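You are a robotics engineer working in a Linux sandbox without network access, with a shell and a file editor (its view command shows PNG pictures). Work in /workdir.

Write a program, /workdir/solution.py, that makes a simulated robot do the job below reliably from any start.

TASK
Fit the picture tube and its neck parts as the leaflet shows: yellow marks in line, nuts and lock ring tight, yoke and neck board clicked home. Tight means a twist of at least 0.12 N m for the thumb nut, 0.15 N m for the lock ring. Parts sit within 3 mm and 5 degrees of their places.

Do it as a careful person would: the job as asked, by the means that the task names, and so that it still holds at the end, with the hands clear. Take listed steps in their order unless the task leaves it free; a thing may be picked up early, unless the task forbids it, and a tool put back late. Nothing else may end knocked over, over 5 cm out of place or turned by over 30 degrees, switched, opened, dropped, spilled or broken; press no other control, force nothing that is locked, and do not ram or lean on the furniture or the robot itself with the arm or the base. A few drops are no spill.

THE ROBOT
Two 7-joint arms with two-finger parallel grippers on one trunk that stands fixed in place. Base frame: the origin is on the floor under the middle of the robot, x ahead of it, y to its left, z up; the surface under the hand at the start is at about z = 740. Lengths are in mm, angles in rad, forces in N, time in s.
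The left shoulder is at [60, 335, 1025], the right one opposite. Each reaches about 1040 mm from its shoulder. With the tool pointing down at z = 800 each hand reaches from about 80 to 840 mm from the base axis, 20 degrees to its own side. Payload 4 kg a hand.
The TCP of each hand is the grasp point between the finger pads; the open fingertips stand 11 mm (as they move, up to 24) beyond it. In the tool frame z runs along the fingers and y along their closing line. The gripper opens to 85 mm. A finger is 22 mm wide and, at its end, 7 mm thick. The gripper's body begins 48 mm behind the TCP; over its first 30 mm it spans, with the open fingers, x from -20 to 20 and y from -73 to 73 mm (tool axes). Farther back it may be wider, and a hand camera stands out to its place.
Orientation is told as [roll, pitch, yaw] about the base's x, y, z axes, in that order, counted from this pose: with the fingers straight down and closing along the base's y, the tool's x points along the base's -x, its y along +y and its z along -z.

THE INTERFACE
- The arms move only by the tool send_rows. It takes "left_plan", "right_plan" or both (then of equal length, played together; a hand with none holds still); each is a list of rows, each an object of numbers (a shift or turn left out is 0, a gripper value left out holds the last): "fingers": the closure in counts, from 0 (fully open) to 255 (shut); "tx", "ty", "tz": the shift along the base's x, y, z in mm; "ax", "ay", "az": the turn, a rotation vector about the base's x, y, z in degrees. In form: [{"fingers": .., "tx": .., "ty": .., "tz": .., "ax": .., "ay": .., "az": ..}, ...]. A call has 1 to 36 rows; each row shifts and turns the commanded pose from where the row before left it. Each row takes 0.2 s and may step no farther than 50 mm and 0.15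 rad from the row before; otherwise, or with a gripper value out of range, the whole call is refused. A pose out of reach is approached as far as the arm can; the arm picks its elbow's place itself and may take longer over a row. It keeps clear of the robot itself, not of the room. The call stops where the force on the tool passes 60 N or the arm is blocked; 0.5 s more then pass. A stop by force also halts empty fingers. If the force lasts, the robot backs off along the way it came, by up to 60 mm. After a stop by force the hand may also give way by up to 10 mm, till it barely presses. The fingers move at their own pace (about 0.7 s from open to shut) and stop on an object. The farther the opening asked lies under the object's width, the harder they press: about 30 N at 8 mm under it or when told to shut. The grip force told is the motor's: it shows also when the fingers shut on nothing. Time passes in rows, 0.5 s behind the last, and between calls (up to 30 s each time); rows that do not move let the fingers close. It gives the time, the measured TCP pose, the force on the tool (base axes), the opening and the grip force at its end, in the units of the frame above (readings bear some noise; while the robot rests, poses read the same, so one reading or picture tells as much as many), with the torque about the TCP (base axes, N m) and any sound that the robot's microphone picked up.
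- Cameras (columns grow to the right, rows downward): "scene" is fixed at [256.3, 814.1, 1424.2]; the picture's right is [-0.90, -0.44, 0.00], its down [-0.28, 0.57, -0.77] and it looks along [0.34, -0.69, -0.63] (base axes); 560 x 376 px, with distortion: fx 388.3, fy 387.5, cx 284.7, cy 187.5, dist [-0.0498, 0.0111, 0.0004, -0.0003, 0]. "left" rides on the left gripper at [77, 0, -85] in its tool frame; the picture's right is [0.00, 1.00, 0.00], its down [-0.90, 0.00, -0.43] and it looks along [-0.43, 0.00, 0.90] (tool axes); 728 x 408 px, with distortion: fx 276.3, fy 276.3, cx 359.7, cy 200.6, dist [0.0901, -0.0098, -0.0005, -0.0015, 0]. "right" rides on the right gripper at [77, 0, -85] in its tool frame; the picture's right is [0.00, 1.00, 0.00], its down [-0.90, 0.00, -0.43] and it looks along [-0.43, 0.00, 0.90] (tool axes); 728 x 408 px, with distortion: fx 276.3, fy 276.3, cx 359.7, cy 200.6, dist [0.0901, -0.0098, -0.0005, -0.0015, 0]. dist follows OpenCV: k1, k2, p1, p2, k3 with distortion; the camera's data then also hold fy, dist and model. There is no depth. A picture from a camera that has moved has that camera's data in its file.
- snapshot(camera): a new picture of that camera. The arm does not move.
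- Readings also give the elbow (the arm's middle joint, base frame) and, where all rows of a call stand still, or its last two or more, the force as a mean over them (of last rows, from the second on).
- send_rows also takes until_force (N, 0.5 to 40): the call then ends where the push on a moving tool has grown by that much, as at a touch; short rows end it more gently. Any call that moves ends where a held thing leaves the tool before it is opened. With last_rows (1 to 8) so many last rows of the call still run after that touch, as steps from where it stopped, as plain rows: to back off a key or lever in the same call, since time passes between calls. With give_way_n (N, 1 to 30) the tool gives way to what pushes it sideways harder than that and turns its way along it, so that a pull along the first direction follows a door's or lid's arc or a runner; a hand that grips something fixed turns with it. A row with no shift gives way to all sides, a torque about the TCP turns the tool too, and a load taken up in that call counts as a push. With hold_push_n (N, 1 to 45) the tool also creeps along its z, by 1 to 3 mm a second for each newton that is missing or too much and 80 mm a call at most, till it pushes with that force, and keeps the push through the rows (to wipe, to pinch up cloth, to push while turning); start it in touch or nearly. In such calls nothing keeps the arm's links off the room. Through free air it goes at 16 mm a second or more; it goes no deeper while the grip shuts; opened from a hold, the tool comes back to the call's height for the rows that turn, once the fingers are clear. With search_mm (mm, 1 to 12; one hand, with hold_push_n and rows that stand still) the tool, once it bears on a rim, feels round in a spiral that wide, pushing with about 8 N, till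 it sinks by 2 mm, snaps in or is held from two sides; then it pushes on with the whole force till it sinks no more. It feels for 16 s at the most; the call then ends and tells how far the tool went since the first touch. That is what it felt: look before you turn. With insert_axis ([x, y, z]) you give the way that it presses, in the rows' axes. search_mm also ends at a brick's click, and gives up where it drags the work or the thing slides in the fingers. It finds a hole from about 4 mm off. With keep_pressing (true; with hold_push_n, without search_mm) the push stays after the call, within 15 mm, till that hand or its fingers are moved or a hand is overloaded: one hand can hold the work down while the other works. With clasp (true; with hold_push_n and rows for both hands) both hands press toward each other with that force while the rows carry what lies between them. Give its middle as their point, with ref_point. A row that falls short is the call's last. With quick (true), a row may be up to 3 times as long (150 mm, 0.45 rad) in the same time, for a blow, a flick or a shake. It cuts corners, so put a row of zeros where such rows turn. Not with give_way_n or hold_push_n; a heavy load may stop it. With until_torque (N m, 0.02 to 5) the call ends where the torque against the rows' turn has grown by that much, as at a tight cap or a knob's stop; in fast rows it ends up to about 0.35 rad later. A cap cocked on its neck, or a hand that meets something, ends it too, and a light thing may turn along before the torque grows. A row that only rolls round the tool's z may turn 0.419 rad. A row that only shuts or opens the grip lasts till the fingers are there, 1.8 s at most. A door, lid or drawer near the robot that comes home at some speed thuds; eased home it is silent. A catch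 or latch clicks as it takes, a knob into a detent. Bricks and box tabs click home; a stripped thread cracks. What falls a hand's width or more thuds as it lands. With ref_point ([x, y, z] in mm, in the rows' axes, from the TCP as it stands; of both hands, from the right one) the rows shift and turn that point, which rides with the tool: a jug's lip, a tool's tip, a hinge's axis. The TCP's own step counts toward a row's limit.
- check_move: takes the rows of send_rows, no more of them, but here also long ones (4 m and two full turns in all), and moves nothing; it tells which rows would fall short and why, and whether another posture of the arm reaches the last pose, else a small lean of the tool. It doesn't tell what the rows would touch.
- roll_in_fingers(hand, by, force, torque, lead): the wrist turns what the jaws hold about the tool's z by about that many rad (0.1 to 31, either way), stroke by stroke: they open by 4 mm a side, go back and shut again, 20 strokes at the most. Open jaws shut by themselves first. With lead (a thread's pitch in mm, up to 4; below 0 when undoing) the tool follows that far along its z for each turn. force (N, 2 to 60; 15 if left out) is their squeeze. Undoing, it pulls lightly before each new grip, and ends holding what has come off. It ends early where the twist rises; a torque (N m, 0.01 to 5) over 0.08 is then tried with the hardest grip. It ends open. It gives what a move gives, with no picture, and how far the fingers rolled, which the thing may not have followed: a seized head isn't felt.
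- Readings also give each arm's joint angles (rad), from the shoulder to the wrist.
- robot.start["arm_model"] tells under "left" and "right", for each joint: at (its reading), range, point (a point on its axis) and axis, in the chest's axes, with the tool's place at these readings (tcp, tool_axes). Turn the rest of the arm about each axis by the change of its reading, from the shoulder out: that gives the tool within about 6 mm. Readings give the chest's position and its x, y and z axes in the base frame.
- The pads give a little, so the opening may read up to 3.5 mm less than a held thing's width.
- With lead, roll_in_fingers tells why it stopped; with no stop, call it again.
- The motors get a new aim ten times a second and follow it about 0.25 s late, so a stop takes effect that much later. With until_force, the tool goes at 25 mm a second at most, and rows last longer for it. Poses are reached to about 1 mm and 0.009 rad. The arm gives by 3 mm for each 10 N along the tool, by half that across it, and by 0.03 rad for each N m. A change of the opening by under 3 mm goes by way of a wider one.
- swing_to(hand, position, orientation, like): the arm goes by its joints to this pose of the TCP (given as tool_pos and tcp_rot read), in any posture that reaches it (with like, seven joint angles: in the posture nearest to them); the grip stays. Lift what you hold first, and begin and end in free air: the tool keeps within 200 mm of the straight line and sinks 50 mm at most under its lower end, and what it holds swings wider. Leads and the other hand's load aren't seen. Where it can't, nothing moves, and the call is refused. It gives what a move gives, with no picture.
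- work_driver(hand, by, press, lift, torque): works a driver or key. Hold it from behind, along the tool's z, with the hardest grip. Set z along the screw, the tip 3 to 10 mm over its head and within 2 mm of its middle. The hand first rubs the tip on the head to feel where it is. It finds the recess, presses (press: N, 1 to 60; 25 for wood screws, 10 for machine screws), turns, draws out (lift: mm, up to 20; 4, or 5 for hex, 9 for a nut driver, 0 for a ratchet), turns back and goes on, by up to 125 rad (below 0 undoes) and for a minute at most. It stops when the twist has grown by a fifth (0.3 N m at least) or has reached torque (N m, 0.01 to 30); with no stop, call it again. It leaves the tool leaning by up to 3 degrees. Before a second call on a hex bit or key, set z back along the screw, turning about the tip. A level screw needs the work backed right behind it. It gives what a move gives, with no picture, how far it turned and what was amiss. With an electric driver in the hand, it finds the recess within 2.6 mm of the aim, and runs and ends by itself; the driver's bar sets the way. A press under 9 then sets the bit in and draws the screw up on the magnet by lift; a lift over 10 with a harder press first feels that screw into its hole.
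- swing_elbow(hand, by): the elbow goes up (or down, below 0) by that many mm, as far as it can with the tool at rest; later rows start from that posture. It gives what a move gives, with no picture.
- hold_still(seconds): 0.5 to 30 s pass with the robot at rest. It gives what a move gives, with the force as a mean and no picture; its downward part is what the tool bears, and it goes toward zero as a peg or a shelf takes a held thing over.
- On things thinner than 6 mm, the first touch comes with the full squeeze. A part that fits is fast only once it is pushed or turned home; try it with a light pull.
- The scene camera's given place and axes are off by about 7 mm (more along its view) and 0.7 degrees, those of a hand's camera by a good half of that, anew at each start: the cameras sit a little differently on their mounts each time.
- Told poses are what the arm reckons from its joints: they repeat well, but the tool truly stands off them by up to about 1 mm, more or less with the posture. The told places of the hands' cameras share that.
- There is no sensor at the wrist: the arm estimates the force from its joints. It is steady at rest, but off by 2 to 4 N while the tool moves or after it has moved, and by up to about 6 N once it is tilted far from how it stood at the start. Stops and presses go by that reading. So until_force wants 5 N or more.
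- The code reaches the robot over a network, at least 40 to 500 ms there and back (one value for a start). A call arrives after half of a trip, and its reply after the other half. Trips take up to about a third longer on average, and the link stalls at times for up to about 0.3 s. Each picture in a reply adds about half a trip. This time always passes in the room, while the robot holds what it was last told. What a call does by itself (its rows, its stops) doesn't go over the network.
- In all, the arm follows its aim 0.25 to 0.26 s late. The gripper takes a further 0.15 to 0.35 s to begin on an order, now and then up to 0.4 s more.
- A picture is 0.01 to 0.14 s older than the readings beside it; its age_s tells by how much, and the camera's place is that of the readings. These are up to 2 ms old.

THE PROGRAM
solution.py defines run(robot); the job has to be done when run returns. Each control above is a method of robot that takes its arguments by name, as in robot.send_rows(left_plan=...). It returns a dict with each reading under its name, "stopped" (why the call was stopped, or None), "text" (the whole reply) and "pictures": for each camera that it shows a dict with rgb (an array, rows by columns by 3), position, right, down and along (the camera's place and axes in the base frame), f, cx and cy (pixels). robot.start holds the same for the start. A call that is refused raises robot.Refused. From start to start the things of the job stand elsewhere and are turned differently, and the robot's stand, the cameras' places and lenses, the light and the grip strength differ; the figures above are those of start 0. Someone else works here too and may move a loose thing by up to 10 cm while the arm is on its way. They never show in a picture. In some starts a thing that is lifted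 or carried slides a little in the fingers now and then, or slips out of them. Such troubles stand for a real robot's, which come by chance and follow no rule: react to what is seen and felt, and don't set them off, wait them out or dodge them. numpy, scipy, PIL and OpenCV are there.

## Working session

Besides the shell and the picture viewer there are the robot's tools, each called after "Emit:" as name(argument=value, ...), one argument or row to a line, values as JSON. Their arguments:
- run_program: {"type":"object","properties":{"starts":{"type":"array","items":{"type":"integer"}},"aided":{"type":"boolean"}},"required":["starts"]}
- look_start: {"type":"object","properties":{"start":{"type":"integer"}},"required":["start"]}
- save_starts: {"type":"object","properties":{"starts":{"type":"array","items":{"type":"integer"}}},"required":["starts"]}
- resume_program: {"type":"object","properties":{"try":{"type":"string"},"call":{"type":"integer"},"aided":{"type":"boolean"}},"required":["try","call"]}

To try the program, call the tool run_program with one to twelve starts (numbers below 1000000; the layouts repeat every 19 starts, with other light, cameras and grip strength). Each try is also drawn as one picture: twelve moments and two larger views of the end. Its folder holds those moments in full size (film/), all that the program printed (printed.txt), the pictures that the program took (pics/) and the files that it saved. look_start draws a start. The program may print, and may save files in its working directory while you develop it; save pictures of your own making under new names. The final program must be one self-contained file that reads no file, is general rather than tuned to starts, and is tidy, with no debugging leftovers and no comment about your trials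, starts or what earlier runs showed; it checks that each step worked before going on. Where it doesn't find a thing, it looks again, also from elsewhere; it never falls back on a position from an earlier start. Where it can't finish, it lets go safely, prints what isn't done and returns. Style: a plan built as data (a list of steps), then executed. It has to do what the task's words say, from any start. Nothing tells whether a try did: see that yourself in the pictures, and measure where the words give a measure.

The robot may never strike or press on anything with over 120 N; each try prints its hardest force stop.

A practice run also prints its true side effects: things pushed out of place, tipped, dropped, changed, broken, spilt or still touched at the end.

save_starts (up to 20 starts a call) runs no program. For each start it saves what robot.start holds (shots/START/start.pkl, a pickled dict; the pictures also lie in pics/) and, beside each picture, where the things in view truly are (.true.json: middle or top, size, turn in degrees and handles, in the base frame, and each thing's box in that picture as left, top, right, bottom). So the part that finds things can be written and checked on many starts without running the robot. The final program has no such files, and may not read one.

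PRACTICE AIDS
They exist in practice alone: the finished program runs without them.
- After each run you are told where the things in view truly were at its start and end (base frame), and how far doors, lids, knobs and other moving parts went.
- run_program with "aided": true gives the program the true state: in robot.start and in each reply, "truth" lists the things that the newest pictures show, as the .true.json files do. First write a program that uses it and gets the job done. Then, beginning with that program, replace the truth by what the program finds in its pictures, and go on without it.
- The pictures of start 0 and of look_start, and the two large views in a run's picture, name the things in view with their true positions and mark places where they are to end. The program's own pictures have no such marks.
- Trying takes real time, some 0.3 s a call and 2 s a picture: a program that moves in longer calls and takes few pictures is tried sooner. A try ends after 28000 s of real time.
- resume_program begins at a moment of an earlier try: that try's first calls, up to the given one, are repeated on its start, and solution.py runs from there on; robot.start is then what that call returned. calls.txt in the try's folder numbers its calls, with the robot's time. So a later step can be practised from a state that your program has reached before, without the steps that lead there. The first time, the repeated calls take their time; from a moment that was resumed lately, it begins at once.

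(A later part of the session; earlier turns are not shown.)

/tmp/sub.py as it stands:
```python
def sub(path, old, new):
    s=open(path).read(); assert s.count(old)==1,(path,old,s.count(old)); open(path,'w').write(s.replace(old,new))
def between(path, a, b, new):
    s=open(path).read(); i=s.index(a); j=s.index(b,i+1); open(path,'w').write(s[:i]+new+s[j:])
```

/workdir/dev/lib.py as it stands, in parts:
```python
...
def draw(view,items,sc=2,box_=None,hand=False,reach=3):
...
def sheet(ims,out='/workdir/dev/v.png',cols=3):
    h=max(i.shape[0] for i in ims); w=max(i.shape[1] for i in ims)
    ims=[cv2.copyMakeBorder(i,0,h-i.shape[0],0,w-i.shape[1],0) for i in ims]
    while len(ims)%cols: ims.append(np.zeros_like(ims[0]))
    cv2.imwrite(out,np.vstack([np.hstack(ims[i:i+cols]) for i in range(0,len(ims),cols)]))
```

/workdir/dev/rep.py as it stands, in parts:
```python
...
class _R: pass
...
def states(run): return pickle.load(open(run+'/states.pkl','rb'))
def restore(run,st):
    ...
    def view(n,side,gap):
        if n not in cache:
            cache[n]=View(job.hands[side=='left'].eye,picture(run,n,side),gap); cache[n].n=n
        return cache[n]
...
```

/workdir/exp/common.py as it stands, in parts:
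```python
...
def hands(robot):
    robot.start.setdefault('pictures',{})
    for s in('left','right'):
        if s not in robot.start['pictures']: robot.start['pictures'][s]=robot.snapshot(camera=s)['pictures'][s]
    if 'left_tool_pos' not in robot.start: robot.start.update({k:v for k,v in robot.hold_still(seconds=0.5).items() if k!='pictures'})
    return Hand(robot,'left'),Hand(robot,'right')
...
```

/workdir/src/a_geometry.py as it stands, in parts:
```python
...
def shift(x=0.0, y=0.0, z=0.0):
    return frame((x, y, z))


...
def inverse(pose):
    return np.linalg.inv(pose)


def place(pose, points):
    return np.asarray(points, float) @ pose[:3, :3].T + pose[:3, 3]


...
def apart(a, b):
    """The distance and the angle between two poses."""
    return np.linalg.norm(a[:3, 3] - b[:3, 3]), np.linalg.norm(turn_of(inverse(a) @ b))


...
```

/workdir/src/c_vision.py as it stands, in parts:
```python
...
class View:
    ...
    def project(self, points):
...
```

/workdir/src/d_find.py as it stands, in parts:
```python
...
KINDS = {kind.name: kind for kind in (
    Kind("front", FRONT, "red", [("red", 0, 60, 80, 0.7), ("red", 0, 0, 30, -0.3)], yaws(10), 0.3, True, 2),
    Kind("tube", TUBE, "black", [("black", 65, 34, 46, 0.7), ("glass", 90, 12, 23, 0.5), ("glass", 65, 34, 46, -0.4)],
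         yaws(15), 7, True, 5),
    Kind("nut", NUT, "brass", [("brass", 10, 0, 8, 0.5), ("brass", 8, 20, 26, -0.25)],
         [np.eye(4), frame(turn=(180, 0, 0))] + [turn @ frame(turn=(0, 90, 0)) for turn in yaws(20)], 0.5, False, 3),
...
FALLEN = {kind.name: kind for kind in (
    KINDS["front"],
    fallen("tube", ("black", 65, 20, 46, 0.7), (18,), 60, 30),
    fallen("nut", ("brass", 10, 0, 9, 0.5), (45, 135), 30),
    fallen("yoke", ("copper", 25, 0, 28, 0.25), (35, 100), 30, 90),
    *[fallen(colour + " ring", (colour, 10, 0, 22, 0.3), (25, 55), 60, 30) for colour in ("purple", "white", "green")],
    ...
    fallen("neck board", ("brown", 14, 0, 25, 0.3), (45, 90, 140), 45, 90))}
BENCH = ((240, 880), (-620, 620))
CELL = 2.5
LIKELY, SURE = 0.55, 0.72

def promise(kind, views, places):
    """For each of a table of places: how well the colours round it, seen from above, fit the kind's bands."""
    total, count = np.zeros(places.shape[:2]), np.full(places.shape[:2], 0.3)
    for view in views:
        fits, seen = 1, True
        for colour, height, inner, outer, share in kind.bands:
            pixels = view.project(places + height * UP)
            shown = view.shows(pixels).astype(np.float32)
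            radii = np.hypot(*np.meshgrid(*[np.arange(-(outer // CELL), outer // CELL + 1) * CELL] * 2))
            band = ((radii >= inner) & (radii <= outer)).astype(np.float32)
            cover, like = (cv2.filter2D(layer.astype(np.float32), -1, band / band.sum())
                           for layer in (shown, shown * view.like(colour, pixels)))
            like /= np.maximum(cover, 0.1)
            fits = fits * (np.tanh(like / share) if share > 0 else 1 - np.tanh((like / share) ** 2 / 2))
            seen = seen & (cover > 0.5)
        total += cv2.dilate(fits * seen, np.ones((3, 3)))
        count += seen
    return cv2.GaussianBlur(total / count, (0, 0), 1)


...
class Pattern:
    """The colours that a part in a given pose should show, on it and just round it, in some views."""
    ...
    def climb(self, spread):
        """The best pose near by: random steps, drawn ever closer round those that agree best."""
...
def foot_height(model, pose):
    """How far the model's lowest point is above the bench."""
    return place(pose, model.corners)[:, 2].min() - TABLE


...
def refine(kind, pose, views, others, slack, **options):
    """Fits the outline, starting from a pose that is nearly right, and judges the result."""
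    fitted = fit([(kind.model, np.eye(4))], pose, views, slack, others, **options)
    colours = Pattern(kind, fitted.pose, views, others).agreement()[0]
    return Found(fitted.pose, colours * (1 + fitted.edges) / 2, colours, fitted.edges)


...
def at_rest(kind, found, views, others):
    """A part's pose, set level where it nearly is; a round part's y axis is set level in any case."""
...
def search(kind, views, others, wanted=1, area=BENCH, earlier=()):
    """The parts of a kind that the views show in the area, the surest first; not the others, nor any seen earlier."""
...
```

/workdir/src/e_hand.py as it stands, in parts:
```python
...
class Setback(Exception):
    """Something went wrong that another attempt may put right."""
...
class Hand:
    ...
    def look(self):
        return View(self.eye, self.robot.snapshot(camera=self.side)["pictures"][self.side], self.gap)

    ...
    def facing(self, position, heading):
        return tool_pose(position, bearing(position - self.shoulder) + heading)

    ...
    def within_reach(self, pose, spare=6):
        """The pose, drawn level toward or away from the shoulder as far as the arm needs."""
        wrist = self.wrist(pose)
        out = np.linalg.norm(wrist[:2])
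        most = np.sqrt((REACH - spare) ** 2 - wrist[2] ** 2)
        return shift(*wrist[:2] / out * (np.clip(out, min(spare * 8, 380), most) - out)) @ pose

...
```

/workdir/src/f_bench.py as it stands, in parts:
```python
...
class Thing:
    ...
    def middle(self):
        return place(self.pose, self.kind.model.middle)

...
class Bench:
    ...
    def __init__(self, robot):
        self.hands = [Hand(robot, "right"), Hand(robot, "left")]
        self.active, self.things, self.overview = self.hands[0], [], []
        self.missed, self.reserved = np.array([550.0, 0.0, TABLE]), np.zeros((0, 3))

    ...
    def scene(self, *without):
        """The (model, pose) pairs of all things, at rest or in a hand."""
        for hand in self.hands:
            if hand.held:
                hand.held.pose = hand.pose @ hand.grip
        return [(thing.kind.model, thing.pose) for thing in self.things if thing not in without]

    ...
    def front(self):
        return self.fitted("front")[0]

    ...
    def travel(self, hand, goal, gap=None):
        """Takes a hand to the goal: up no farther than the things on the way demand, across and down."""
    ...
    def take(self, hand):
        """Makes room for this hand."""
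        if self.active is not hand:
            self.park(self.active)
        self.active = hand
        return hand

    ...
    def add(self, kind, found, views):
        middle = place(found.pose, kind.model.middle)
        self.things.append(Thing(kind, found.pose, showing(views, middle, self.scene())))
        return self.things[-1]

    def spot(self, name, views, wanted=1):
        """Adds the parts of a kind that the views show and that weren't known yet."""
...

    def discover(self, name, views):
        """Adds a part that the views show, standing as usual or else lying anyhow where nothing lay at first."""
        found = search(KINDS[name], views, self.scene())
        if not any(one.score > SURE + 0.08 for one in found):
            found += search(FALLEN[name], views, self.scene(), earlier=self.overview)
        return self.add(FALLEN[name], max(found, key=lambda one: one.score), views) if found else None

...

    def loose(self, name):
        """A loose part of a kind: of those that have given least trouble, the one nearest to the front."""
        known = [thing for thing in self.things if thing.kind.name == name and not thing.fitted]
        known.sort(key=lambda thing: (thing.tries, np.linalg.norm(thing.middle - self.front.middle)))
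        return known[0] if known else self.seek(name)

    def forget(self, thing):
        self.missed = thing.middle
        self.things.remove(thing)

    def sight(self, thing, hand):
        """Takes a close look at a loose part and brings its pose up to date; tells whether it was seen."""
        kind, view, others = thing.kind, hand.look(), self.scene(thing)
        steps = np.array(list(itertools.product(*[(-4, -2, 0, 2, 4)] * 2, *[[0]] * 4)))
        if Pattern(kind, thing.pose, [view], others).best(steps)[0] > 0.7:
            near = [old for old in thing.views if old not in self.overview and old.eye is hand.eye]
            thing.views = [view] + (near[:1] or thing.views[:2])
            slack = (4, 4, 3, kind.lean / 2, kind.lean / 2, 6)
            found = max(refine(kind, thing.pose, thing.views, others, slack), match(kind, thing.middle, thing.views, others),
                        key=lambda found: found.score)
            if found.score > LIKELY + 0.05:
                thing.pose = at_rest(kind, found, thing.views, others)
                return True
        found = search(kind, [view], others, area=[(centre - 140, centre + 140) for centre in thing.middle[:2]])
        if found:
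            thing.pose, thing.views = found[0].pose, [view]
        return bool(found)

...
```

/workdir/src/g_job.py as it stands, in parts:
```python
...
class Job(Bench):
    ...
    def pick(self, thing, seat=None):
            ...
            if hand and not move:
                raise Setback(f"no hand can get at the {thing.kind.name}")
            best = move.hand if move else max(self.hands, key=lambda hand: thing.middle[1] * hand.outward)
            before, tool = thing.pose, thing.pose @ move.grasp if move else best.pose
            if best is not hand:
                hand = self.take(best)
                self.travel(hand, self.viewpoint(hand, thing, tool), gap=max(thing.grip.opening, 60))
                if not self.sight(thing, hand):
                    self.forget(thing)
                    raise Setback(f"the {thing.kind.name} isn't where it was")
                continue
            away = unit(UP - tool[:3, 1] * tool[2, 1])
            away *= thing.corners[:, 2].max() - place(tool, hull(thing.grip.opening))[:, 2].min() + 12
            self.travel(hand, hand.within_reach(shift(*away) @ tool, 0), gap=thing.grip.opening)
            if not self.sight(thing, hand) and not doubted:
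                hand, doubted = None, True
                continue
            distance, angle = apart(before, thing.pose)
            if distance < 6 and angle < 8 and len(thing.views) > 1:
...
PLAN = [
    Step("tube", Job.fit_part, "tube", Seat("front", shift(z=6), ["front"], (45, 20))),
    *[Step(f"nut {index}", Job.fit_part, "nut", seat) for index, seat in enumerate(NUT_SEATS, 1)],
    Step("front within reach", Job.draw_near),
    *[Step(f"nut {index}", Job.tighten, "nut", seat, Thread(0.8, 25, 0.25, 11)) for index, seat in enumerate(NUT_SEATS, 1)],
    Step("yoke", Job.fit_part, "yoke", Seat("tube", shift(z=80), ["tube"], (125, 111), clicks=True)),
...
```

```bash
cd /workdir; cat dev/hook.py dev/drop.py dev/tf.py dev/rep.py dev/build.py; ls runs | tail -20
```

```text
# ---- development hook
import pickle, time, traceback
np.set_printoptions(suppress=True, precision=1, linewidth=250)
_L = {'f': None, 'n': 0, 't': 0.0, 'truth': None}
def log(*a):
    if _L['f'] is None: _L['f'] = open('log.txt', 'w')
    print(*a, file=_L['f'], flush=True)
_TN={'front':'television front','tube':'picture tube','nut':'thumb nut','yoke':'deflection yoke','lock ring':'lock ring','neck board':'neck board',**{c+' ring':c+' magnet ring' for c in('purple','white','green')}}
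def _vs(thing, pose=None):
    pose = thing.pose if pose is None else pose
    m = place(pose, thing.kind.model.middle); s = '%s %s y%.1f t%.1f' % (thing.kind.name, m, yaw_of(pose), tilt_of(pose))
    T = _L['truth']
    if T:
        tt = [t for t in (T['things'] if isinstance(T, dict) else T) if t['name'] == _TN[thing.kind.name]]
        if tt:
            t = min(tt, key=lambda t: np.linalg.norm(m - t['centre']))
            s += ' | err %s dy%.0f truetilt %s foot %s' % (m - t['centre'], wrap(yaw_of(pose) - t['yaw']) * thing.kind.marked, t['tilt'], t['foot_top_z'][0])
    return s
class Proxy:
    def __init__(self, robot):
        self.r, self.start, self.Refused = robot, robot.start, robot.Refused
    def __getattr__(self, name):
        def call(**kw):
            try: r = getattr(self.r, name)(**kw)
            except self.Refused as e:
                log('   REFUSED', name, str(e)[:300]); raise
            _L['n'] += 1; _L['t'] = r.get('time', _L['t'])
            if 'truth' in r and name == 'snapshot': _L['truth'] = r['truth']
            if name == 'snapshot':
                r['pictures'][kw['camera']]['n'] = _L['n']; return r
            side = kw.get('hand') or ('left' if 'left_plan' in kw else 'right')
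            rows = kw.get(side + '_plan', [])
            tot = np.array([sum(x.get(k, 0) for x in rows) for k in ('tx', 'ty', 'tz', 'ax', 'ay', 'az')])
            f = [x['fingers'] for x in rows if 'fingers' in x]
            extra = [l[:160] for l in r['text'].split('\n') if l.strip() and not l.startswith(('left_', 'right_', 'time', 'chest', 'truth', 'left joints', 'right joints', 'stopped in'))]
            log('   #%d %.1f %s %s n%d %s%s %s -> %s %s F%s T%s g%.1f/%.0f q%s %s %s' % (_L['n'], _L['t'], name[:5], side[0], len(rows), tot, ' f%d' % f[-1] if f else '',
                {k: v for k, v in kw.items() if k.startswith(('until', 'hold', 'search'))} or '', np.array(r[side + '_tool_pos']), np.degrees(r[side + '_tcp_rot']), np.array(r[side + '_force']),
                r[side + '_wrist_torque'], r[side + '_finger_gap'], r[side + '_grip_force'], np.degrees(r[side + '_joint angles']).round().astype(int), 'STOP ' + r['stopped'][:75] if r['stopped'] else '', extra or ''))
            return r
        return call
_vinit = View.__init__
def _vi(self, eye, picture, gap):
    _vinit(self, eye, picture, gap); self.n = picture.get('n', 0)
View.__init__ = _vi
def _state(job):
    ix = lambda t: job.things.index(t) if t in job.things else None
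    vd = lambda v: (v.n, 'right' if v.eye is job.hands[0].eye else 'left', v.gap)
    return dict(n=_L['n'], things=[(t.kind.name, t.pose.copy(), t.fitted, [vd(v) for v in t.views], list(t.shunned)) for t in job.things],
                hands=[dict(pose=h.pose, gap=h.gap, joints=h.joints, mount=h.eye.mount, grey=h.eye.grey, held=ix(h.held), grip=h.grip, shoulder=h.shoulder, sense=h.sense) for h in job.hands],
                active=job.hands.index(job.active), overview=[vd(v) for v in job.overview], seated={k: ix(v) for k, v in job.seated.items()})
_S = []
def _keep(job, tag, **more):
    _S.append(dict(_state(job), tag=tag, **more))
def _wrap(name, before=None, after=None):
    inner = getattr(Job, name)
    def outer(self, *a, **k):
        t0 = time.process_time(); memo = before(self, *a, **k) if before else None
        try: r = inner(self, *a, **k)
        except Setback as e:
            log('  ', name, 'SETBACK', e, '@%d' % _L['n'], _refs(), _last['fit'][1:]); raise
        if after: log('  ', name, after(self, memo, r, *a, **k), 'cpu%.1f' % (time.process_time() - t0))
        return r
    setattr(Job, name, outer)
_last = {}
_fit, _refine = fit, refine
def fit(*a, **k):
    _last['fit'] = r = _fit(*a, **k); return r
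def refine(*a, **k):
    r = _refine(*a, **k); _last.setdefault('ref', []).append('%.2f(c%.2f e%.2f)' % r[1:]); return r
def _refs(): return ' '.join(_last.pop('ref', [])[-4:])
def _b(tag):
    def before(job, *a, **k):
        _last.pop('ref', None); _keep(job, tag, args=[job.things.index(x) if isinstance(x, Thing) else x if isinstance(x, (list, str)) else x.n if isinstance(x, View) else None for x in a])
        return _S[-1]
    return before
_wrap('sight', _b('sight'), lambda j, m, r, thing, hand: '%s@%d %s moved %s %s' % ('' if r else 'NOTSEEN ', _L['n'], _vs(thing), np.array(apart(m['things'][m['args'][0]][1], thing.pose)), _refs()))
def _held(j, m, r, hand, view):
    j.scene(); old = hand.pose @ m['hands'][m['active']]['grip']; th = hand.held
    return '@%d %s change %s %s %s' % (view.n, _vs(th), (th.pose - old)[:3, 3], turn_of(th.pose @ inverse(old)), _refs())
_wrap('check_held', _b('held'), _held)
def _work(j, m, r, view, guides):
    ch = j.front.pose @ inverse(m['things'][j.things.index(j.front)][1]); g = j.fitted(*guides)[0]
    at = g.pose[:3, 3] + (0, 0, 150 * (g is not j.front))
    return '@%d %s change %s %s e%.2f n%d' % (view.n, _vs(g), place(ch, at) - at, turn_of(ch), *_last['fit'][1:])
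_wrap('check_work', _b('work'), _work)
def _seat(j, m, r, hand, th, seat):
    return '@%d %s %s off %s turned %.1f' % (_L['n'], _vs(th), _refs(), np.array(apart(th.pose, _last['fit'].pose)), r)
_wrap('check_seated', _b('seated'), _seat)
_wrap('survey', None, lambda j, m, r, w: '\n' + '\n'.join('      ' + _vs(t) for t in j.things) + '\n      ' + str([(h.eye.grey, (inverse(MOUNT) @ h.eye.mount)[:3, 3], turn_of(inverse(MOUNT) @ h.eye.mount)) for h in j.hands]))
_wrap('choose', None, lambda j, m, r, th, seat: r[0] and '%s direct=%s lean %.0f heading %.0f>%.0f strain %.2f %.2f' % (r[0].hand.side, r[1], tilt_of(r[0].grasp @ DOWN), r[0].hand.heading(th.pose @ r[0].grasp), r[0].hand.heading(r[0].goal @ r[0].grasp), r[0].hand.strain(th.pose @ r[0].grasp), r[0].hand.strain(r[0].goal @ r[0].grasp)))
for _n in ('grasp', 'put', 'set_down', 'seek', 'slide', 'screw', 'find_work', 'straighten'):
    _wrap(_n, lambda j, *a, _n=_n, **k: log('  ', _n))
_perform = Job.perform
def _perf(self, step, *a, **k):
    log('STEP', step.label, step.action.__name__, '#%d t%.0f' % (_L['n'], _L['t'])); _keep(self, 'step', step=[s is step for s in PLAN].index(True))
    try: ok = _perform(self, step, *a, **k)
    finally: pickle.dump(_S, open('states.pkl', 'wb'))
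    return ok
Job.perform = _perf
_run = run
def run(robot):
    try: _run(Proxy(robot))
    except Exception:
        log(traceback.format_exc()); print(traceback.format_exc()[-600:])
    finally:
        pickle.dump(_S, open('states.pkl', 'wb')); print('calls', _L['n'], 'time', _L['t'], 'cpu %.0f' % time.process_time())
# ---- development: let parts go on their way, and record how they land
import json
_rng = np.random.default_rng(int(time.time() * 1000) % 100000)
_send = Hand.send
_arm = {'on': False}
def _dropping(self, rows, **o):
    if _arm['on'] and self.held and len(rows) > 3 and 'until_force' not in o:
        k = int(_rng.integers(1, min(len(rows), 16))); _arm['on'] = False
        rows = [dict(r) for r in rows[:k + 4]]
        for r in rows[k:]: r['fingers'] = counts(self.held.grip.opening + 10)
        th, self.held = self.held, None
        _send(self, rows + [{}] * 3, **o); self.held = th
        raise Slip('injected at row %d' % k)
    return _send(self, rows, **o)
Hand.send = _dropping
def _run(robot):
    job = Job(robot)
    job.survey([step.part for step in PLAN if step.action is Job.fit_part])
    job.perform(PLAN[0])
    recs = []
    order = [s for s in PLAN if s.action is Job.fit_part][1:]
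    order = [order[i] for i in (4, 12, 11, 0, 1, 2, 5, 7, 9)]
    for step in order:
        try:
            th = job.loose(step.part)
            before = [t for t in _L['truth'] if t['name'] == _TN[step.part]] if isinstance(_L['truth'], list) else None
            move, direct = job.pick(th, step.seat); hand = move.hand
            _arm['on'] = True
            try: job.travel(hand, shift(z=step.seat.stops[0] if direct else 150) @ move.goal @ inverse(hand.grip))
            except Slip as e: log('DROP', step.part, e)
            _arm['on'] = False
            job.scene(); at = th.middle; foot = foot_height(th.kind.model, th.pose); job.forget(th); hand.held = None
            _keep(job, 'drop', part=step.part, at=at)
            ns = []
            for heading in (90, 270):
                job.travel(hand, hand.within_reach(hand.facing(np.r_[at[:2], 1000], heading), 45), gap=85)
                v = hand.look(); T = _L['truth']; T = T['things'] if isinstance(T, dict) else T
                known = [t.middle for t in job.things if t.kind.name == step.part] + [r['centre'] for r in recs if r['name'] == _TN[step.part]]
                new = [t for t in T if t['name'] == _TN[step.part] and all(np.linalg.norm(np.array(t['centre']) - k) > 9 for k in known)]
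                ns.append((v.n, hand.side, v.gap, new))
            got = [t for *_, new in ns for t in new]
            if got: recs.append(got[-1])
            _S[-1]['views'] = ns
            log('LANDED', step.part, 'from', at, 'foot %.0f' % foot, [(t['centre'], t['tilt'], t['foot_top_z'], 'd%.0f' % np.linalg.norm((t['centre'] - at)[:2])) for t in got[-1:]])
            print(step.part, 'h%.0f' % foot, [('tilt', t['tilt'], t['foot_top_z'], 'd%.0f' % np.linalg.norm((t['centre'] - at)[:2])) for t in got[-1:]])
        except Setback as e:
            log('SKIP', step.part, e)
            if job.active.held: job.set_down(job.active)
exec(open('/workdir/dev/rep.py').read())
name=sys.argv[1]; ims=[]; out={}
only=[int(a) for a in sys.argv[2:]]
k=-1; lost={}
for run in sorted(glob.glob('/workdir/runs/022*')):
    for st in states(run):
        if st['tag']!='drop' or name not in st['part']: continue
        k+=1
        if only and k not in only: continue
        got=[t for *_,new in st['views'] for t in new]
        job=restore(run,st); views=[job.view(*v[:3]) for v in st['views']]
        for nm,pose in lost.setdefault(run,[]): job.things.append(Thing(KINDS[nm],pose))
        t0=time.time(); add=job.add; f=[]; job.add=lambda k,x,v:(f.append(x),add(k,x,v))[1]; th=job.discover(st['part'],views); dt=time.time()-t0
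        if th: lost[run].append((st['part'],th.pose))
        T=got[-1] if got else None; kind=FALLEN[st['part']]
        s='%2d %s %-11s true %s t%s '%(k,run[-2:],st['part'],T and np.array(T['centre'],int),T and T['tilt'])
        if f:
            m=place(f[0].pose,kind.model.middle); s+='| sc %.2f c%.2f e%.2f tilt %.0f err %s n%d'%(f[0].score,f[0].colours,f[0].edges,tilt_of(f[0].pose),(m-T['centre']).round(1) if T else m,len(f))
            out[(run,st['n'])]=f[0].pose
            step=[x for x in PLAN if x.part==st['part']][0]; t0=time.time()
            job.fitted('tube') and not job.fitted('yoke') and 'ring' in st['part'] and None
            mv,direct=job.choose(th,step.seat); s+=' || '+('%s %s lean %.0f tool %.0f>%.0f goal t%.0f'%(mv.hand.side[0],direct,tilt_of(mv.grasp@DOWN),tilt_of(th.pose@mv.grasp@DOWN),tilt_of(mv.goal@mv.grasp@DOWN),tilt_of(mv.goal)) if mv else 'NO MOVE')+' %.0fs'%(time.time()-t0)
        print(s,'%.0fs'%dt,flush=True)
        if T:
            c=np.array(T['centre'],float); v=(showing(views,c,job.scene())+views)[0]; p=v.project(c); r=kind.model.radius*276/np.linalg.norm(v.camera[:3,3]-c)+12
            b=[int(np.clip(p[0]-r,0,700)),int(np.clip(p[1]-r,0,380))]; b+= [min(728,int(b[0]+2*r)),min(408,int(b[1]+2*r))]
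            im=draw(v,[(kind.model,f[0].pose)] if f else [],sc=200,box_=b).copy(); cv2.putText(im,str(k),(3,14),0,.5,(255,255,255)); ims.append(im)
sheet(ims,cols=6); pickle.dump(out,open('/tmp/fallen_%s.pkl'%name.replace(' ','_'),'wb'))
exec(open('/workdir/dev/lib.py').read())
class _R: pass
def picture(run,n,side):
    shots=[int(l.split()[0]) for l in open(run+'/calls.txt') if 'snapshot' in l]
    files=sorted((f[:-5] for f in glob.glob(run+'/pics/*.json') if '/000_' not in f and 'true' not in f),key=lambda f:int(f.split('/')[-1].split('_')[0]))
    assert len(files)==len(shots),(len(files),len(shots))
    f=files[shots.index(n)]; assert f.endswith(side)
    p=json.load(open(f+'.json')); p['rgb']=cv2.imread(f+'.png')[:,:,::-1].copy(); return p
def states(run): return pickle.load(open(run+'/states.pkl','rb'))
def restore(run,st):
    job=Job.__new__(Job); job.hands=[]; job.missed=np.array([550.,0,740]); job.reserved=np.zeros((0,3))
    for side,h in zip(('right','left'),st['hands']):
        H=Hand.__new__(Hand); H.side=side; H.eye=Eye(); H.eye.mount=h['mount'].copy(); H.eye.grey=h['grey']; H.pose=h['pose']; H.gap=h['gap']; H.joints=h['joints']; H.grip=h['grip']; H.shoulder=h['shoulder']; H.sense=h['sense']; H.outward=np.sign(H.shoulder[1]); H.held=None; job.hands.append(H)
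    cache={}
    def view(n,side,gap):
        if n not in cache:
            cache[n]=View(job.hands[side=='left'].eye,picture(run,n,side),gap); cache[n].n=n
        return cache[n]
    job.view=view; job.things=[]
    for name,pose,fitted,vs,sh in st['things']:
        t=Thing(KINDS[name],pose.copy()); t.views=[view(*v) for v in vs]; t.fitted=fitted; t.shunned=list(sh); job.things.append(t)
    for H,h in zip(job.hands,st['hands']):
        if h['held'] is not None: H.held=job.things[h['held']]
    job.active=job.hands[st['active']]; job.overview=[view(*v) for v in st['overview']]; job.seated={k:job.things[v] for k,v in st['seated'].items() if v is not None}
    return job
def at(run,n,tag):
    """job and view for the picture n"""
    for st in states(run):
        if st['tag']==tag and st['n']==(n-1 if tag=='sight' else n):
            job=restore(run,st); h=job.active; v=job.view(n,h.side,h.gap); h.look=lambda:v
            return job,v,[job.things[a] if tag=='sight' and i==0 else a for i,a in enumerate(st['args'])]
import glob,sys
src=''.join(open(f).read() for f in sorted(glob.glob('/workdir/src/[a-z]_*.py')))
for f in sys.argv[1:]: src+='\n\n'+open(f).read()
open('/workdir/solution.py','w').write(src)
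017_start16
017_start3
017_start4
017_start7
017_start9
018_start13
019_start20
019_start44
020_start39
020_start63
021_start30
021_start32
021_start35
021_start41
022_start38
022_start40
022_start42
022_start43
022_start45
022_start46
```

```bash
cd /workdir; python3 dev/build.py; grep -h "LANDED\|DROP" runs/022*/log.txt | grep LANDED | cut -c1-170; grep -l "slipped" runs/*/printed.txt | xargs grep -H slipped | cut -c1-150; cat dev/lib.py | head -60
```

```text
LANDED yoke from [754.4 -35.  986.5] foot 207 [([772.0, -43.0, 777.0], 0, [740.0, 814.0], 'd19')]
LANDED neck board from [ 621.8 -332.5  965.3] foot 211 [([693.0, -386.0, 756.0], 137, [729.0, 784.0], 'd89')]
LANDED lock ring from [608.3  19.4 963. ] foot 217 [([884.0, -234.0, 760.0], 89, [736.0, 785.0], 'd375')]
LANDED nut from [517.6  46.5 899.3] foot 150 [([597.0, 180.0, 749.0], 180, [740.0, 758.0], 'd155')]
LANDED nut from [485.8 266.2 868.7] foot 120 [([412.0, 323.0, 747.0], 90, [737.0, 758.0], 'd93')]
LANDED nut from [531.5 216.  809.3] foot 60 [([507.0, 286.0, 757.0], 0, [748.0, 766.0], 'd74')]
LANDED purple ring from [564.8 -55.5 958.5] foot 216 [([558.0, -99.0, 747.0], 12, [738.0, 755.0], 'd44')]
LANDED white ring from [ 479.2 -157.1  943.3] foot 201 [([479.0, -156.0, 758.0], 0, [756.0, 760.0], 'd1')]
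LANDED green ring from [ 598.9 -105.2  958. ] foot 216 [([601.0, -155.0, 758.0], 0, [756.0, 760.0], 'd50')]
LANDED yoke from [ 637.1 -447.9  986.6] foot 210 [([533.0, -419.0, 765.0], 96, [721.0, 810.0], 'd108')]
LANDED neck board from [ 639.5 -241.3  965.3] foot 211 [([657.0, -272.0, 762.0], 0, [748.0, 776.0], 'd35')]
LANDED lock ring from [514.8  64.1 907.9] foot 162 [([515.0, 65.0, 746.0], 0, [740.0, 752.0], 'd1')]
LANDED nut from [631.7 -52.9 809.7] foot 61 [([637.0, -36.0, 769.0], 0, [760.0, 778.0], 'd18')]
LANDED nut from [518.3 -84.5 899.3] foot 150 [([546.0, -23.0, 749.0], 0, [740.0, 758.0], 'd68')]
LANDED nut from [ 636.8 -152.5  869. ] foot 120 [([667.0, -46.0, 753.0], 180, [744.0, 762.0], 'd111')]
LANDED purple ring from [ 557.5 -116.   944.3] foot 202 [([542.0, -389.0, 765.0], 139, [742.0, 788.0], 'd273')]
LANDED white ring from [ 430.9 -256.5  917.4] foot 175 [([430.0, -255.0, 758.0], 0, [756.0, 760.0], 'd2')]
LANDED green ring from [ 549.4 -256.9  929.1] foot 187 [([549.0, -256.0, 758.0], 0, [756.0, 760.0], 'd1')]
LANDED yoke from [ 540.4 -162.4  987.2] foot 210 [([633.0, -187.0, 765.0], 109, [714.0, 816.0], 'd96')]
LANDED neck board from [ 573.3 -288.3  965.1] foot 211 [([567.0, -340.0, 762.0], 0, [748.0, 776.0], 'd52')]
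LANDED lock ring from [650.6 -45.4 935.3] foot 189 [([650.0, -47.0, 746.0], 0, [740.0, 752.0], 'd2')]
LANDED nut from [587.1 -24.2 868.6] foot 120 [([513.0, -66.0, 751.0], 90, [741.0, 762.0], 'd85')]
LANDED nut from [455.  133.8 809. ] foot 60 [([379.0, 129.0, 749.0], 0, [740.0, 758.0], 'd76')]
LANDED nut from [447.5  32.8 838.9] foot 90 [([355.0, 182.0, 749.0], 180, [740.0, 758.0], 'd176')]
LANDED purple ring from [473.2 -50.6 959.3] foot 217 [([473.0, -65.0, 748.0], 176, [744.0, 752.0], 'd14')]
LANDED white ring from [524.2  60.1 943.1] foot 201 [([510.0, -35.0, 747.0], 178, [743.0, 750.0], 'd96')]
LANDED green ring from [ 449.9 -186.5  958.5] foot 216 [([446.0, -214.0, 758.0], 0, [756.0, 760.0], 'd28')]
LANDED yoke from [ 575.8 -124.4  987.2] foot 210 [([564.0, -215.0, 771.0], 88, [728.0, 813.0], 'd91')]
LANDED neck board from [ 549.6 -396.4  965.4] foot 212 [([545.0, -440.0, 754.0], 0, [740.0, 768.0], 'd44')]
LANDED lock ring from [680.1 -70.8 963.8] foot 218 [([708.0, -76.0, 746.0], 0, [740.0, 752.0], 'd28')]
LANDED nut from [510.8  38.2 809.3] foot 60 [([435.0, -1.0, 749.0], 0, [740.0, 758.0], 'd85')]
LANDED nut from [420.4  41.9 916.2] foot 167 [([389.0, 51.0, 749.0], 180, [740.0, 758.0], 'd33')]
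LANDED nut from [510.6  70.9 809.3] foot 60 [([442.0, 96.0, 749.0], 0, [740.0, 758.0], 'd73')]
LANDED purple ring from [ 459.  -228.4  959.8] foot 218 [([444.0, -252.0, 758.0], 0, [756.0, 760.0], 'd28')]
LANDED white ring from [ 441.2 -193.2  944. ] foot 202 [([430.0, -205.0, 748.0], 19, [736.0, 760.0], 'd16')]
LANDED green ring from [ 504.2 -252.2  929.4] foot 187 [([504.0, -252.0, 758.0], 0, [756.0, 760.0], 'd0')]
LANDED yoke from [ 680.4 -157.8  987.1] foot 206 [([743.0, -202.0, 762.0], 103, [714.0, 810.0], 'd77')]
LANDED neck board from [ 428.  -411.7  965.3] foot 211 [([427.0, -414.0, 754.0], 0, [740.0, 768.0], 'd3')]
LANDED lock ring from [505.2 -48.1 963.3] foot 217 [([525.0, -162.0, 753.0], 157, [738.0, 768.0], 'd116')]
LANDED nut from [423.7  47.3 808.6] foot 60 [([355.0, 8.0, 747.0], 90, [737.0, 758.0], 'd79')]
LANDED nut from [546.4  27.2 884. ] foot 135 [([509.0, 71.0, 751.0], 90, [741.0, 762.0], 'd58')]
LANDED nut from [569.2  90.2 808.1] foot 59 [([663.0, 148.0, 749.0], 180, [740.0, 758.0], 'd110')]
LANDED purple ring from [ 441.4 -169.1  958.4] foot 215 [([446.0, -157.0, 748.0], 18, [736.0, 759.0], 'd13')]
LANDED white ring from [ 390.4 -192.5  944.7] foot 203 [([389.0, -214.0, 758.0], 21, [745.0, 772.0], 'd21')]
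LANDED green ring from [ 500.9 -177.8  959.2] foot 217 [([499.0, -206.0, 758.0], 0, [756.0, 760.0], 'd28')]
LANDED yoke from [ 635.2 -241.8  987.1] foot 210 [([639.0, -293.0, 785.0], 0, [748.0, 822.0], 'd51')]
LANDED neck board from [ 445.8 -354.6  917.2] foot 163 [([445.0, -355.0, 754.0], 0, [740.0, 768.0], 'd1')]
LANDED lock ring from [600.1  39.  947.5] foot 201 [([601.0, 39.0, 851.0], 9, [841.0, 861.0], 'd1')]
LANDED nut from [527.5 -32.5 830.6] foot 82 [([518.0, 12.0, 751.0], 90, [741.0, 762.0], 'd45')]
LANDED nut from [648.9 100.  929.9] foot 181 [([550.0, 264.0, 761.0], 90, [751.0, 772.0], 'd191')]
LANDED nut from [515.6  95.2 808.9] foot 60 [([506.0, 144.0, 747.0], 90, [737.0, 758.0], 'd50')]
LANDED purple ring from [ 450.4 -143.2  958.5] foot 216 [([442.0, -158.0, 759.0], 7, [754.0, 765.0], 'd17')]
LANDED white ring from [ 379.6 -155.5  917. ] foot 175 [([380.0, -156.0, 758.0], 0, [756.0, 760.0], 'd1')]
LANDED green ring from [600.7  42.4 944.3] foot 202 [([600.0, 41.0, 859.0], 7, [853.0, 865.0], 'd2')]
runs/019_start20/printed.txt:nut 3: the nut slipped from the fingers
runs/021_start32/printed.txt:white ring 2: the white ring slipped from the fingers
runs/021_start41/printed.txt:purple ring 1: the purple ring slipped from the fingers
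import pickle,glob,json,sys,time,numpy as np
np.set_printoptions(suppress=True,precision=2,linewidth=200)
for _f in sorted(glob.glob('/workdir/src/[a-z]_*.py')): exec(compile(open(_f).read(),_f,'exec'))
def draw(view,items,sc=2,box_=None,hand=False,reach=3):
    im=np.clip(view.image/view.eye.grey*140,0,255).astype(np.uint8)[:,:,::-1]
    if box_ is None and items:
        q=np.concatenate([view.project(place(p,m.corners)) for m,p in items]); lo=np.clip(q.min(0)-12,0,[700,380]).astype(int); hi=np.clip(q.max(0)+12,lo+20,[728,408]).astype(int); box_=[*lo,*hi]
    if box_ is None: box_=[0,0,728,408]
    im=im[box_[1]:box_[3],box_[0]:box_[2]]
    if sc>20: sc=sc/max(im.shape[:2])
    im=cv2.resize(im,None,fx=sc,fy=sc,interpolation=cv2.INTER_CUBIC)
    f=lambda q:tuple(np.round(((q-box_[:2])+.5)*sc-.5).astype(int))
    for m,p in items:
        l=outline(view,m,p,by_hand=not hand); q,w=trace(l,reach)
        for a,b,c in zip(view.project(l.points),q,w): cv2.circle(im,f(a),1,(0,255,0) if c>0 and np.linalg.norm(a-b)<1 else (0,255,255) if c>0 else (255,0,255),-1)
    return im
def sheet(ims,out='/workdir/dev/v.png',cols=3):
    h=max(i.shape[0] for i in ims); w=max(i.shape[1] for i in ims)
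    ims=[cv2.copyMakeBorder(i,0,h-i.shape[0],0,w-i.shape[1],0) for i in ims]
    while len(ims)%cols: ims.append(np.zeros_like(ims[0]))
    cv2.imwrite(out,np.vstack([np.hstack(ims[i:i+cols]) for i in range(0,len(ims),cols)]))
```

```bash
cd /workdir; cp -r src /tmp/src_backup1; cat > /tmp/e1.py <<'EOF'
exec(open('/tmp/sub.py').read())
between('src/f_bench.py', '    def discover(self, name, views):', '    def loose(self, name):', '''    def discover(self, name, views, area, lost):
        """Where the views may show a part: standing as usual, lying anyhow where nothing lay at first, or caught."""
        found = search(KINDS[name], views, self.scene(), area=area)
        if lost is not None:
            found += caught(FALLEN[name], lost, views, self.scene())
        if not any(one.score > SURE + 0.08 for one in found):
            found += search(FALLEN[name], views, self.scene(), area=area, earlier=self.overview)
        return found

    def seek(self, name, lost=None, lowest=1020):
        """Looks for a part from many places, beginning where a part was last missed; lost is its pose as it slipped."""
        places = [self.missed[:2]] * 2 + sorted(itertools.product((420, 640), range(-450, 451, 180)),
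                                                key=lambda at: np.linalg.norm(at - self.missed[:2])) * 2
        kind, views, best = FALLEN[name], [], (0,)
        for index, at in enumerate(places):
            hand = max(self.hands, key=lambda hand: at[1] * hand.outward + 250 * (hand is self.active))
            heading = (90, 270)[(index + index // 14) % 2]
            self.travel(self.take(hand), hand.within_reach(hand.facing(np.r_[at, lowest], heading), 45), gap=85)
            views = [hand.look()] + views[:2]
            for found in self.discover(name, views, around(at, 220), lost if index == 1 else None) if index else []:
                doubts = sum(apart(found.pose, pose)[0] < 15 for pose in self.phantoms)
                best = max(best, (found.score - 0.1 * doubts, found, views), key=lambda entry: entry[0])
            if best[0] > max(SURE + 0.02 - 0.04 * index, LIKELY):
                return self.add(kind, *best[1:])
        raise Setback(f"no {name} was found")

''')
sub('src/f_bench.py', "self.active, self.things, self.overview = self.hands[0], [], []", "self.active, self.things, self.overview, self.phantoms = self.hands[0], [], [], []")
sub('src/f_bench.py', "area=[(centre - 140, centre + 140) for centre in thing.middle[:2]])", "area=around(thing.middle, 140))")
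sub('src/d_find.py', '''def promise(kind''', '''def around(point, reach):
    return [(max(centre - reach, low), min(centre + reach, high)) for centre, (low, high) in zip(point, BENCH)]


def promise(kind''')
sub('src/d_find.py', "BENCH = ((240, 880), (-620, 620))", "BENCH = ((200, 900), (-700, 700))")
open('src/d_find.py','a').write('''

def caught(kind, lost, views, others):
    """The part, if it has caught on something straight under the pose in which it was lost."""
    steps = np.array(list(itertools.product(*[(-3, 0, 3)] * 2, (-3, 0, 3), [0], [0], (-12, 0, 12))))
    _, pose = max((Pattern(kind, shift(z=-drop) @ lost, views, others).best(steps)
                   for drop in np.arange(0, max(1, foot_height(kind.model, lost)), 8)), key=lambda result: result[0])
    for share in (1, 0.5):
        pose = Pattern(kind, pose, views, others).climb(share * np.array([2, 2, 3, 6, 6, 12]))
    found = refine(kind, pose, views, others, (3, 3, 3, 4, 4, 6))
    return [found._replace(pose=at_rest(kind, found, views, others))] if found.score > LIKELY else []
''')
sub('src/g_job.py', '''                    self.forget(thing)
                    raise Setback(f"the {thing.kind.name} isn't where it was")''', '''                    self.forget(thing)
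                    self.phantoms.append(thing.pose)
                    raise Setback(f"the {thing.kind.name} isn't where it was")''')
sub('src/g_job.py', '''            self.scene()
            self.forget(hand.held)
            hand.held = None
''', '''            lost, hand.held = hand.held, None
            lost.pose = hand.pose @ hand.grip
            self.forget(lost)
            self.seek(lost.kind.name, lost.pose).tries = -1
''')
sub('dev/rep.py', "job.reserved=np.zeros((0,3))", "job.reserved=np.zeros((0,3)); job.phantoms=[]")
sub('dev/tf.py', "t0=time.time(); add=job.add; f=[]; job.add=lambda k,x,v:(f.append(x),add(k,x,v))[1]; th=job.discover(st['part'],views); dt=time.time()-t0",
 "t0=time.time(); H=job.active; lp=H.pose@H.grip; f=sorted(job.discover(st['part'],views,around(st['at'],220),lp),key=lambda x:-x.score); th=f and job.add(FALLEN[st['part']],f[0],views); dt=time.time()-t0")
EOF
python3 /tmp/e1.py; (python3 dev/tf.py nut > /tmp/nut.txt 2>&1 &  sleep 1; python3 dev/tf.py ring > /tmp/ring.txt 2>&1; wait); cat /tmp/nut.txt /tmp/ring.txt
```

```text
 0 38 nut         true [597 180 749] t180 | sc 0.94 c0.94 e1.00 tilt 180 err [-1.2 -0.8  0. ] n1 || l False lean 125 tool 55>35 goal t90 2s 1s
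 1 38 nut         true [412 323 747] t90 | sc 0.89 c0.91 e0.95 tilt 90 err [-1.6 -0.8  1.2] n1 || r True lean 35 tool 55>35 goal t0 0s 1s
 2 38 nut         true [507 286 757] t0 | sc 0.90 c0.92 e0.97 tilt 0 err [-1.3 -0.4 -2.3] n1 || l True lean 0 tool 0>0 goal t0 0s 1s
 3 40 nut         true [637 -36 769] t0 | sc 0.95 c0.96 e0.98 tilt 0 err [ 1.2 -0.9 -0.8] n1 || r True lean 0 tool 0>0 goal t0 0s 1s
 4 40 nut         true [546 -23 749] t0 | sc 0.92 c0.94 e0.97 tilt 0 err [ 1.6 -0.1  0. ] n1 || r True lean 0 tool 0>0 goal t0 1s 1s
 5 40 nut         true [667 -46 753] t180 | sc 0.98 c0.99 e0.97 tilt 180 err [ 1.6 -0.9  0.2] n1 || NO MOVE 2s 1s
 6 42 nut         true [513 -66 751] t90 | sc 0.76 c0.85 e0.80 tilt 90 err [-1.3 -0.8 -1.2] n3 || NO MOVE 1s 2s
 7 42 nut         true [379 129 749] t0 | sc 0.75 c0.83 e0.81 tilt 180 err [-1.1 -0.3  4.5] n2 || r False lean 125 tool 55>35 goal t90 2s 2s
 8 42 nut         true [355 182 749] t180 | sc 0.85 c0.96 e0.78 tilt 71 err [-0.6 -0.8  0.2] n2 || r True lean 24 tool 47>24 goal t0 0s 1s
 9 43 nut         true [435  -1 749] t0 | sc 0.90 c0.91 e0.98 tilt 0 err [ 0.6 -1.   0. ] n1 || r True lean 0 tool 0>0 goal t0 0s 1s
10 43 nut         true [389  51 749] t180 | sc 0.90 c0.92 e0.96 tilt 180 err [ 1.  -0.1  0. ] n1 || r False lean 125 tool 55>35 goal t90 1s 1s
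11 43 nut         true [442  96 749] t0 | sc 0.92 c0.92 e1.00 tilt 0 err [0.7 0.  0. ] n1 || r True lean 0 tool 0>0 goal t0 0s 1s
12 45 nut         true [355   8 747] t90 | sc 0.89 c0.90 e0.99 tilt 90 err [-0.3  0.4  1.2] n2 || r True lean 55 tool 35>55 goal t0 0s 1s
13 45 nut         true [509  71 751] t90 | sc 0.78 c0.83 e0.88 tilt 90 err [ 0.9 -0.8 -2.6] n3 || NO MOVE 1s 10s
14 45 nut         true [663 148 749] t180 | sc 0.94 c0.96 e0.96 tilt 180 err [ 0.3 -0.2  0. ] n1 || l False lean 125 tool 55>35 goal t90 1s 1s
15 46 nut         true [518  12 751] t90 | sc 0.68 c0.77 e0.76 tilt 101 err [-0.1 -0.8  0.3] n2 || NO MOVE 1s 10s
16 46 nut         true [550 264 761] t90 | sc 0.66 c0.80 e0.64 tilt 90 err [ 0.8  1.  -1.2] n4 || r True lean 55 tool 38>55 goal t1 0s 10s
17 46 nut         true [506 144 747] t90 | sc 0.84 c0.91 e0.85 tilt 90 err [0.1 0.1 1.2] n1 || l False lean 125 tool 35>35 goal t90 1s 1s
 0 38 lock ring   true [ 884 -234  760] t89 | sc 0.71 c0.81 e0.76 tilt 35 err [-110.2  187.9    3.8] n2 || r True lean 0 tool 35>0 goal t0 0s 3s
 1 38 purple ring true [558 -99 747] t12 | sc 0.96 c0.96 e0.99 tilt 9 err [ 0.   0.5 -0. ] n1 || r True lean 0 tool 9>0 goal t0 0s 1s
 2 38 white ring  true [ 479 -156  758] t0 | sc 0.98 c0.98 e1.00 tilt 0 err [-1.4 -1.4 -0.8] n2 || l True lean 0 tool 0>0 goal t0 0s 1s
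 3 38 green ring  true [ 601 -155  758] t0 | sc 0.98 c0.98 e1.00 tilt 0 err [ 0.6 -0.2 -0.6] n1 || r True lean 8 tool 8>8 goal t0 0s 1s
 4 40 lock ring   true [515  65 746] t0 | sc 0.85 c0.90 e0.89 tilt 0 err [ 1.1 -0.1 -0.1] n2 || r True lean 0 tool 0>0 goal t0 0s 0s
 5 40 purple ring true [ 542 -389  765] t139 | sc 0.95 c0.97 e0.97 tilt 0 err [ 16.7 272.3  81.7] n1 || NO MOVE 2s 1s
 6 40 white ring  true [ 430 -255  758] t0 | sc 0.99 c0.99 e1.00 tilt 0 err [ 1.4 -1.   1.2] n2 || r True lean 0 tool 0>0 goal t0 0s 0s
 7 40 green ring  true [ 549 -256  758] t0 | sc 0.97 c0.97 e1.00 tilt 0 err [ 0.9 -1.1  0.6] n2 || r True lean 0 tool 0>0 goal t0 0s 1s
 8 42 lock ring   true [650 -47 746] t0 | sc 0.82 c0.88 e0.87 tilt 0 err [-0.5  0.4 -0.1] n2 || r True lean 0 tool 0>0 goal t0 0s 1s
 9 42 purple ring true [473 -65 748] t176 | sc 0.98 c0.99 e0.99 tilt 0 err [ 0.1 -0.3 -0.3] n1 || NO MOVE 1s 1s
10 42 white ring  true [510 -35 747] t178 | sc 0.99 c0.99 e1.00 tilt 0 err [ 0.1  0.2 -0.9] n1 || NO MOVE 1s 1s
11 42 green ring  true [ 446 -214  758] t0 | sc 0.97 c0.97 e1.00 tilt 0 err [-0.8 -0.5  0.4] n1 || r True lean 0 tool 0>0 goal t0 0s 0s
12 43 lock ring   true [708 -76 746] t0 | sc 0.86 c0.92 e0.86 tilt 0 err [ 1.4 -0.1 -0.1] n1 || r True lean 8 tool 8>8 goal t0 0s 1s
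13 43 purple ring true [ 444 -252  758] t0 | sc 0.95 c0.96 e1.00 tilt 0 err [ 1.1 -0.7 -0.3] n1 || r True lean 0 tool 0>0 goal t0 0s 0s
14 43 white ring  true [ 430 -205  748] t19 | sc 0.98 c0.98 e1.00 tilt 14 err [ 0.4 -0.9 -1.5] n1 || r True lean 0 tool 14>0 goal t0 0s 1s
15 43 green ring  true [ 504 -252  758] t0 | sc 0.98 c0.98 e1.00 tilt 0 err [0.7 0.2 0.1] n2 || r True lean 0 tool 0>0 goal t0 0s 0s
16 45 lock ring   true [ 525 -162  753] t157 | sc 0.73 c0.82 e0.78 tilt 21 err [-0.5  0.9 -0.1] n2 || l True lean 0 tool 21>0 goal t0 0s 2s
17 45 purple ring true [ 446 -157  748] t18 | sc 0.92 c0.94 e0.97 tilt 11 err [ 0.4 -0.9 -1.2] n1 || l True lean 0 tool 11>0 goal t0 0s 1s
18 45 white ring  true [ 389 -214  758] t21 | sc 0.96 c0.96 e1.00 tilt 17 err [ 0.8 -1.1 -1.4] n1 || r True lean 0 tool 17>0 goal t0 0s 1s
19 45 green ring  true [ 499 -206  758] t0 | sc 0.97 c0.97 e1.00 tilt 0 err [-0.2  0.6  0.5] n1 || r True lean 0 tool 0>0 goal t0 0s 1s
20 46 lock ring   true [601  39 851] t9  4s
21 46 purple ring true [ 442 -158  759] t7 | sc 0.91 c0.91 e1.00 tilt 0 err [ 0.9 -0.3  0.7] n1 || l True lean 0 tool 0>1 goal t1 0s 0s
22 46 white ring  true [ 380 -156  758] t0 | sc 0.94 c0.95 e1.00 tilt 0 err [0.7 0.1 0.6] n2 || l True lean 0 tool 0>1 goal t1 0s 0s
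23 46 green ring  true [600  41 859] t7 | sc 0.90 c0.94 e0.93 tilt 11 err [-0.  -0.1 -0.6] n1 || l True lean 0 tool 11>1 goal t1 0s 2s
```

```bash
cd /workdir; cat > dev/tg.py <<'EOF'
exec(open('/workdir/dev/rep.py').read())
def cases(name):
    out=[]
    for run in sorted(glob.glob('/workdir/runs/022*')):
        for st in states(run):
            if st['tag']=='drop' and name in st['part']: out.append((run,st))
    return out
def case(name,k):
    run,st=cases(name)[k]; job=restore(run,st); views=[job.view(*v[:3]) for v in st['views']]
    H=job.active; f=sorted(job.discover(st['part'],views,around(st['at'],220),H.pose@H.grip),key=lambda x:-x.score)
    th=job.add(FALLEN[st['part']],f[0],views) if f else None
    return job,th,views,[x for x in PLAN if x.part==st['part']][0],st
EOF
cat > /tmp/t.py <<'EOF'
exec(open('/workdir/dev/tg.py').read())
ims=[]
for name,k in (('nut',5),('nut',6),('nut',13),('nut',15),('ring',9),('ring',10)):
    job,th,views,step,st=case(name,k)
    print(name,k,'in front frame',place(inverse(job.front.pose),th.middle),'axis',(inverse(job.front.pose)@th.pose)[:3,2])
    v=th.views[0]; p=v.project(th.middle); b=[int(max(p[0]-70,0)),int(max(p[1]-60,0))]; b+=[b[0]+140,b[1]+120]
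    ims.append(draw(v,[],sc=3,box_=b))
sheet(ims,cols=3)
EOF
python3 /tmp/t.py
```

```text
nut 5 in front frame [85.69 90.04 13.01] axis [-0.  0.  1.]
nut 6 in front frame [121.79 -11.54  10.38] axis [ 0.9  -0.43 -0.  ]
nut 13 in front frame [ 51.54 136.73   8.85] axis [ 0.08  1.   -0.  ]
nut 15 in front frame [86.01 20.38 12.95] axis [ 0.84 -0.5  -0.19]
ring 9 in front frame [119.56 -50.09   8.33] axis [ 0. -0.  1.]
ring 10 in front frame [ 89.78 -12.46   6.73] axis [ 0. -0.  1.]
```

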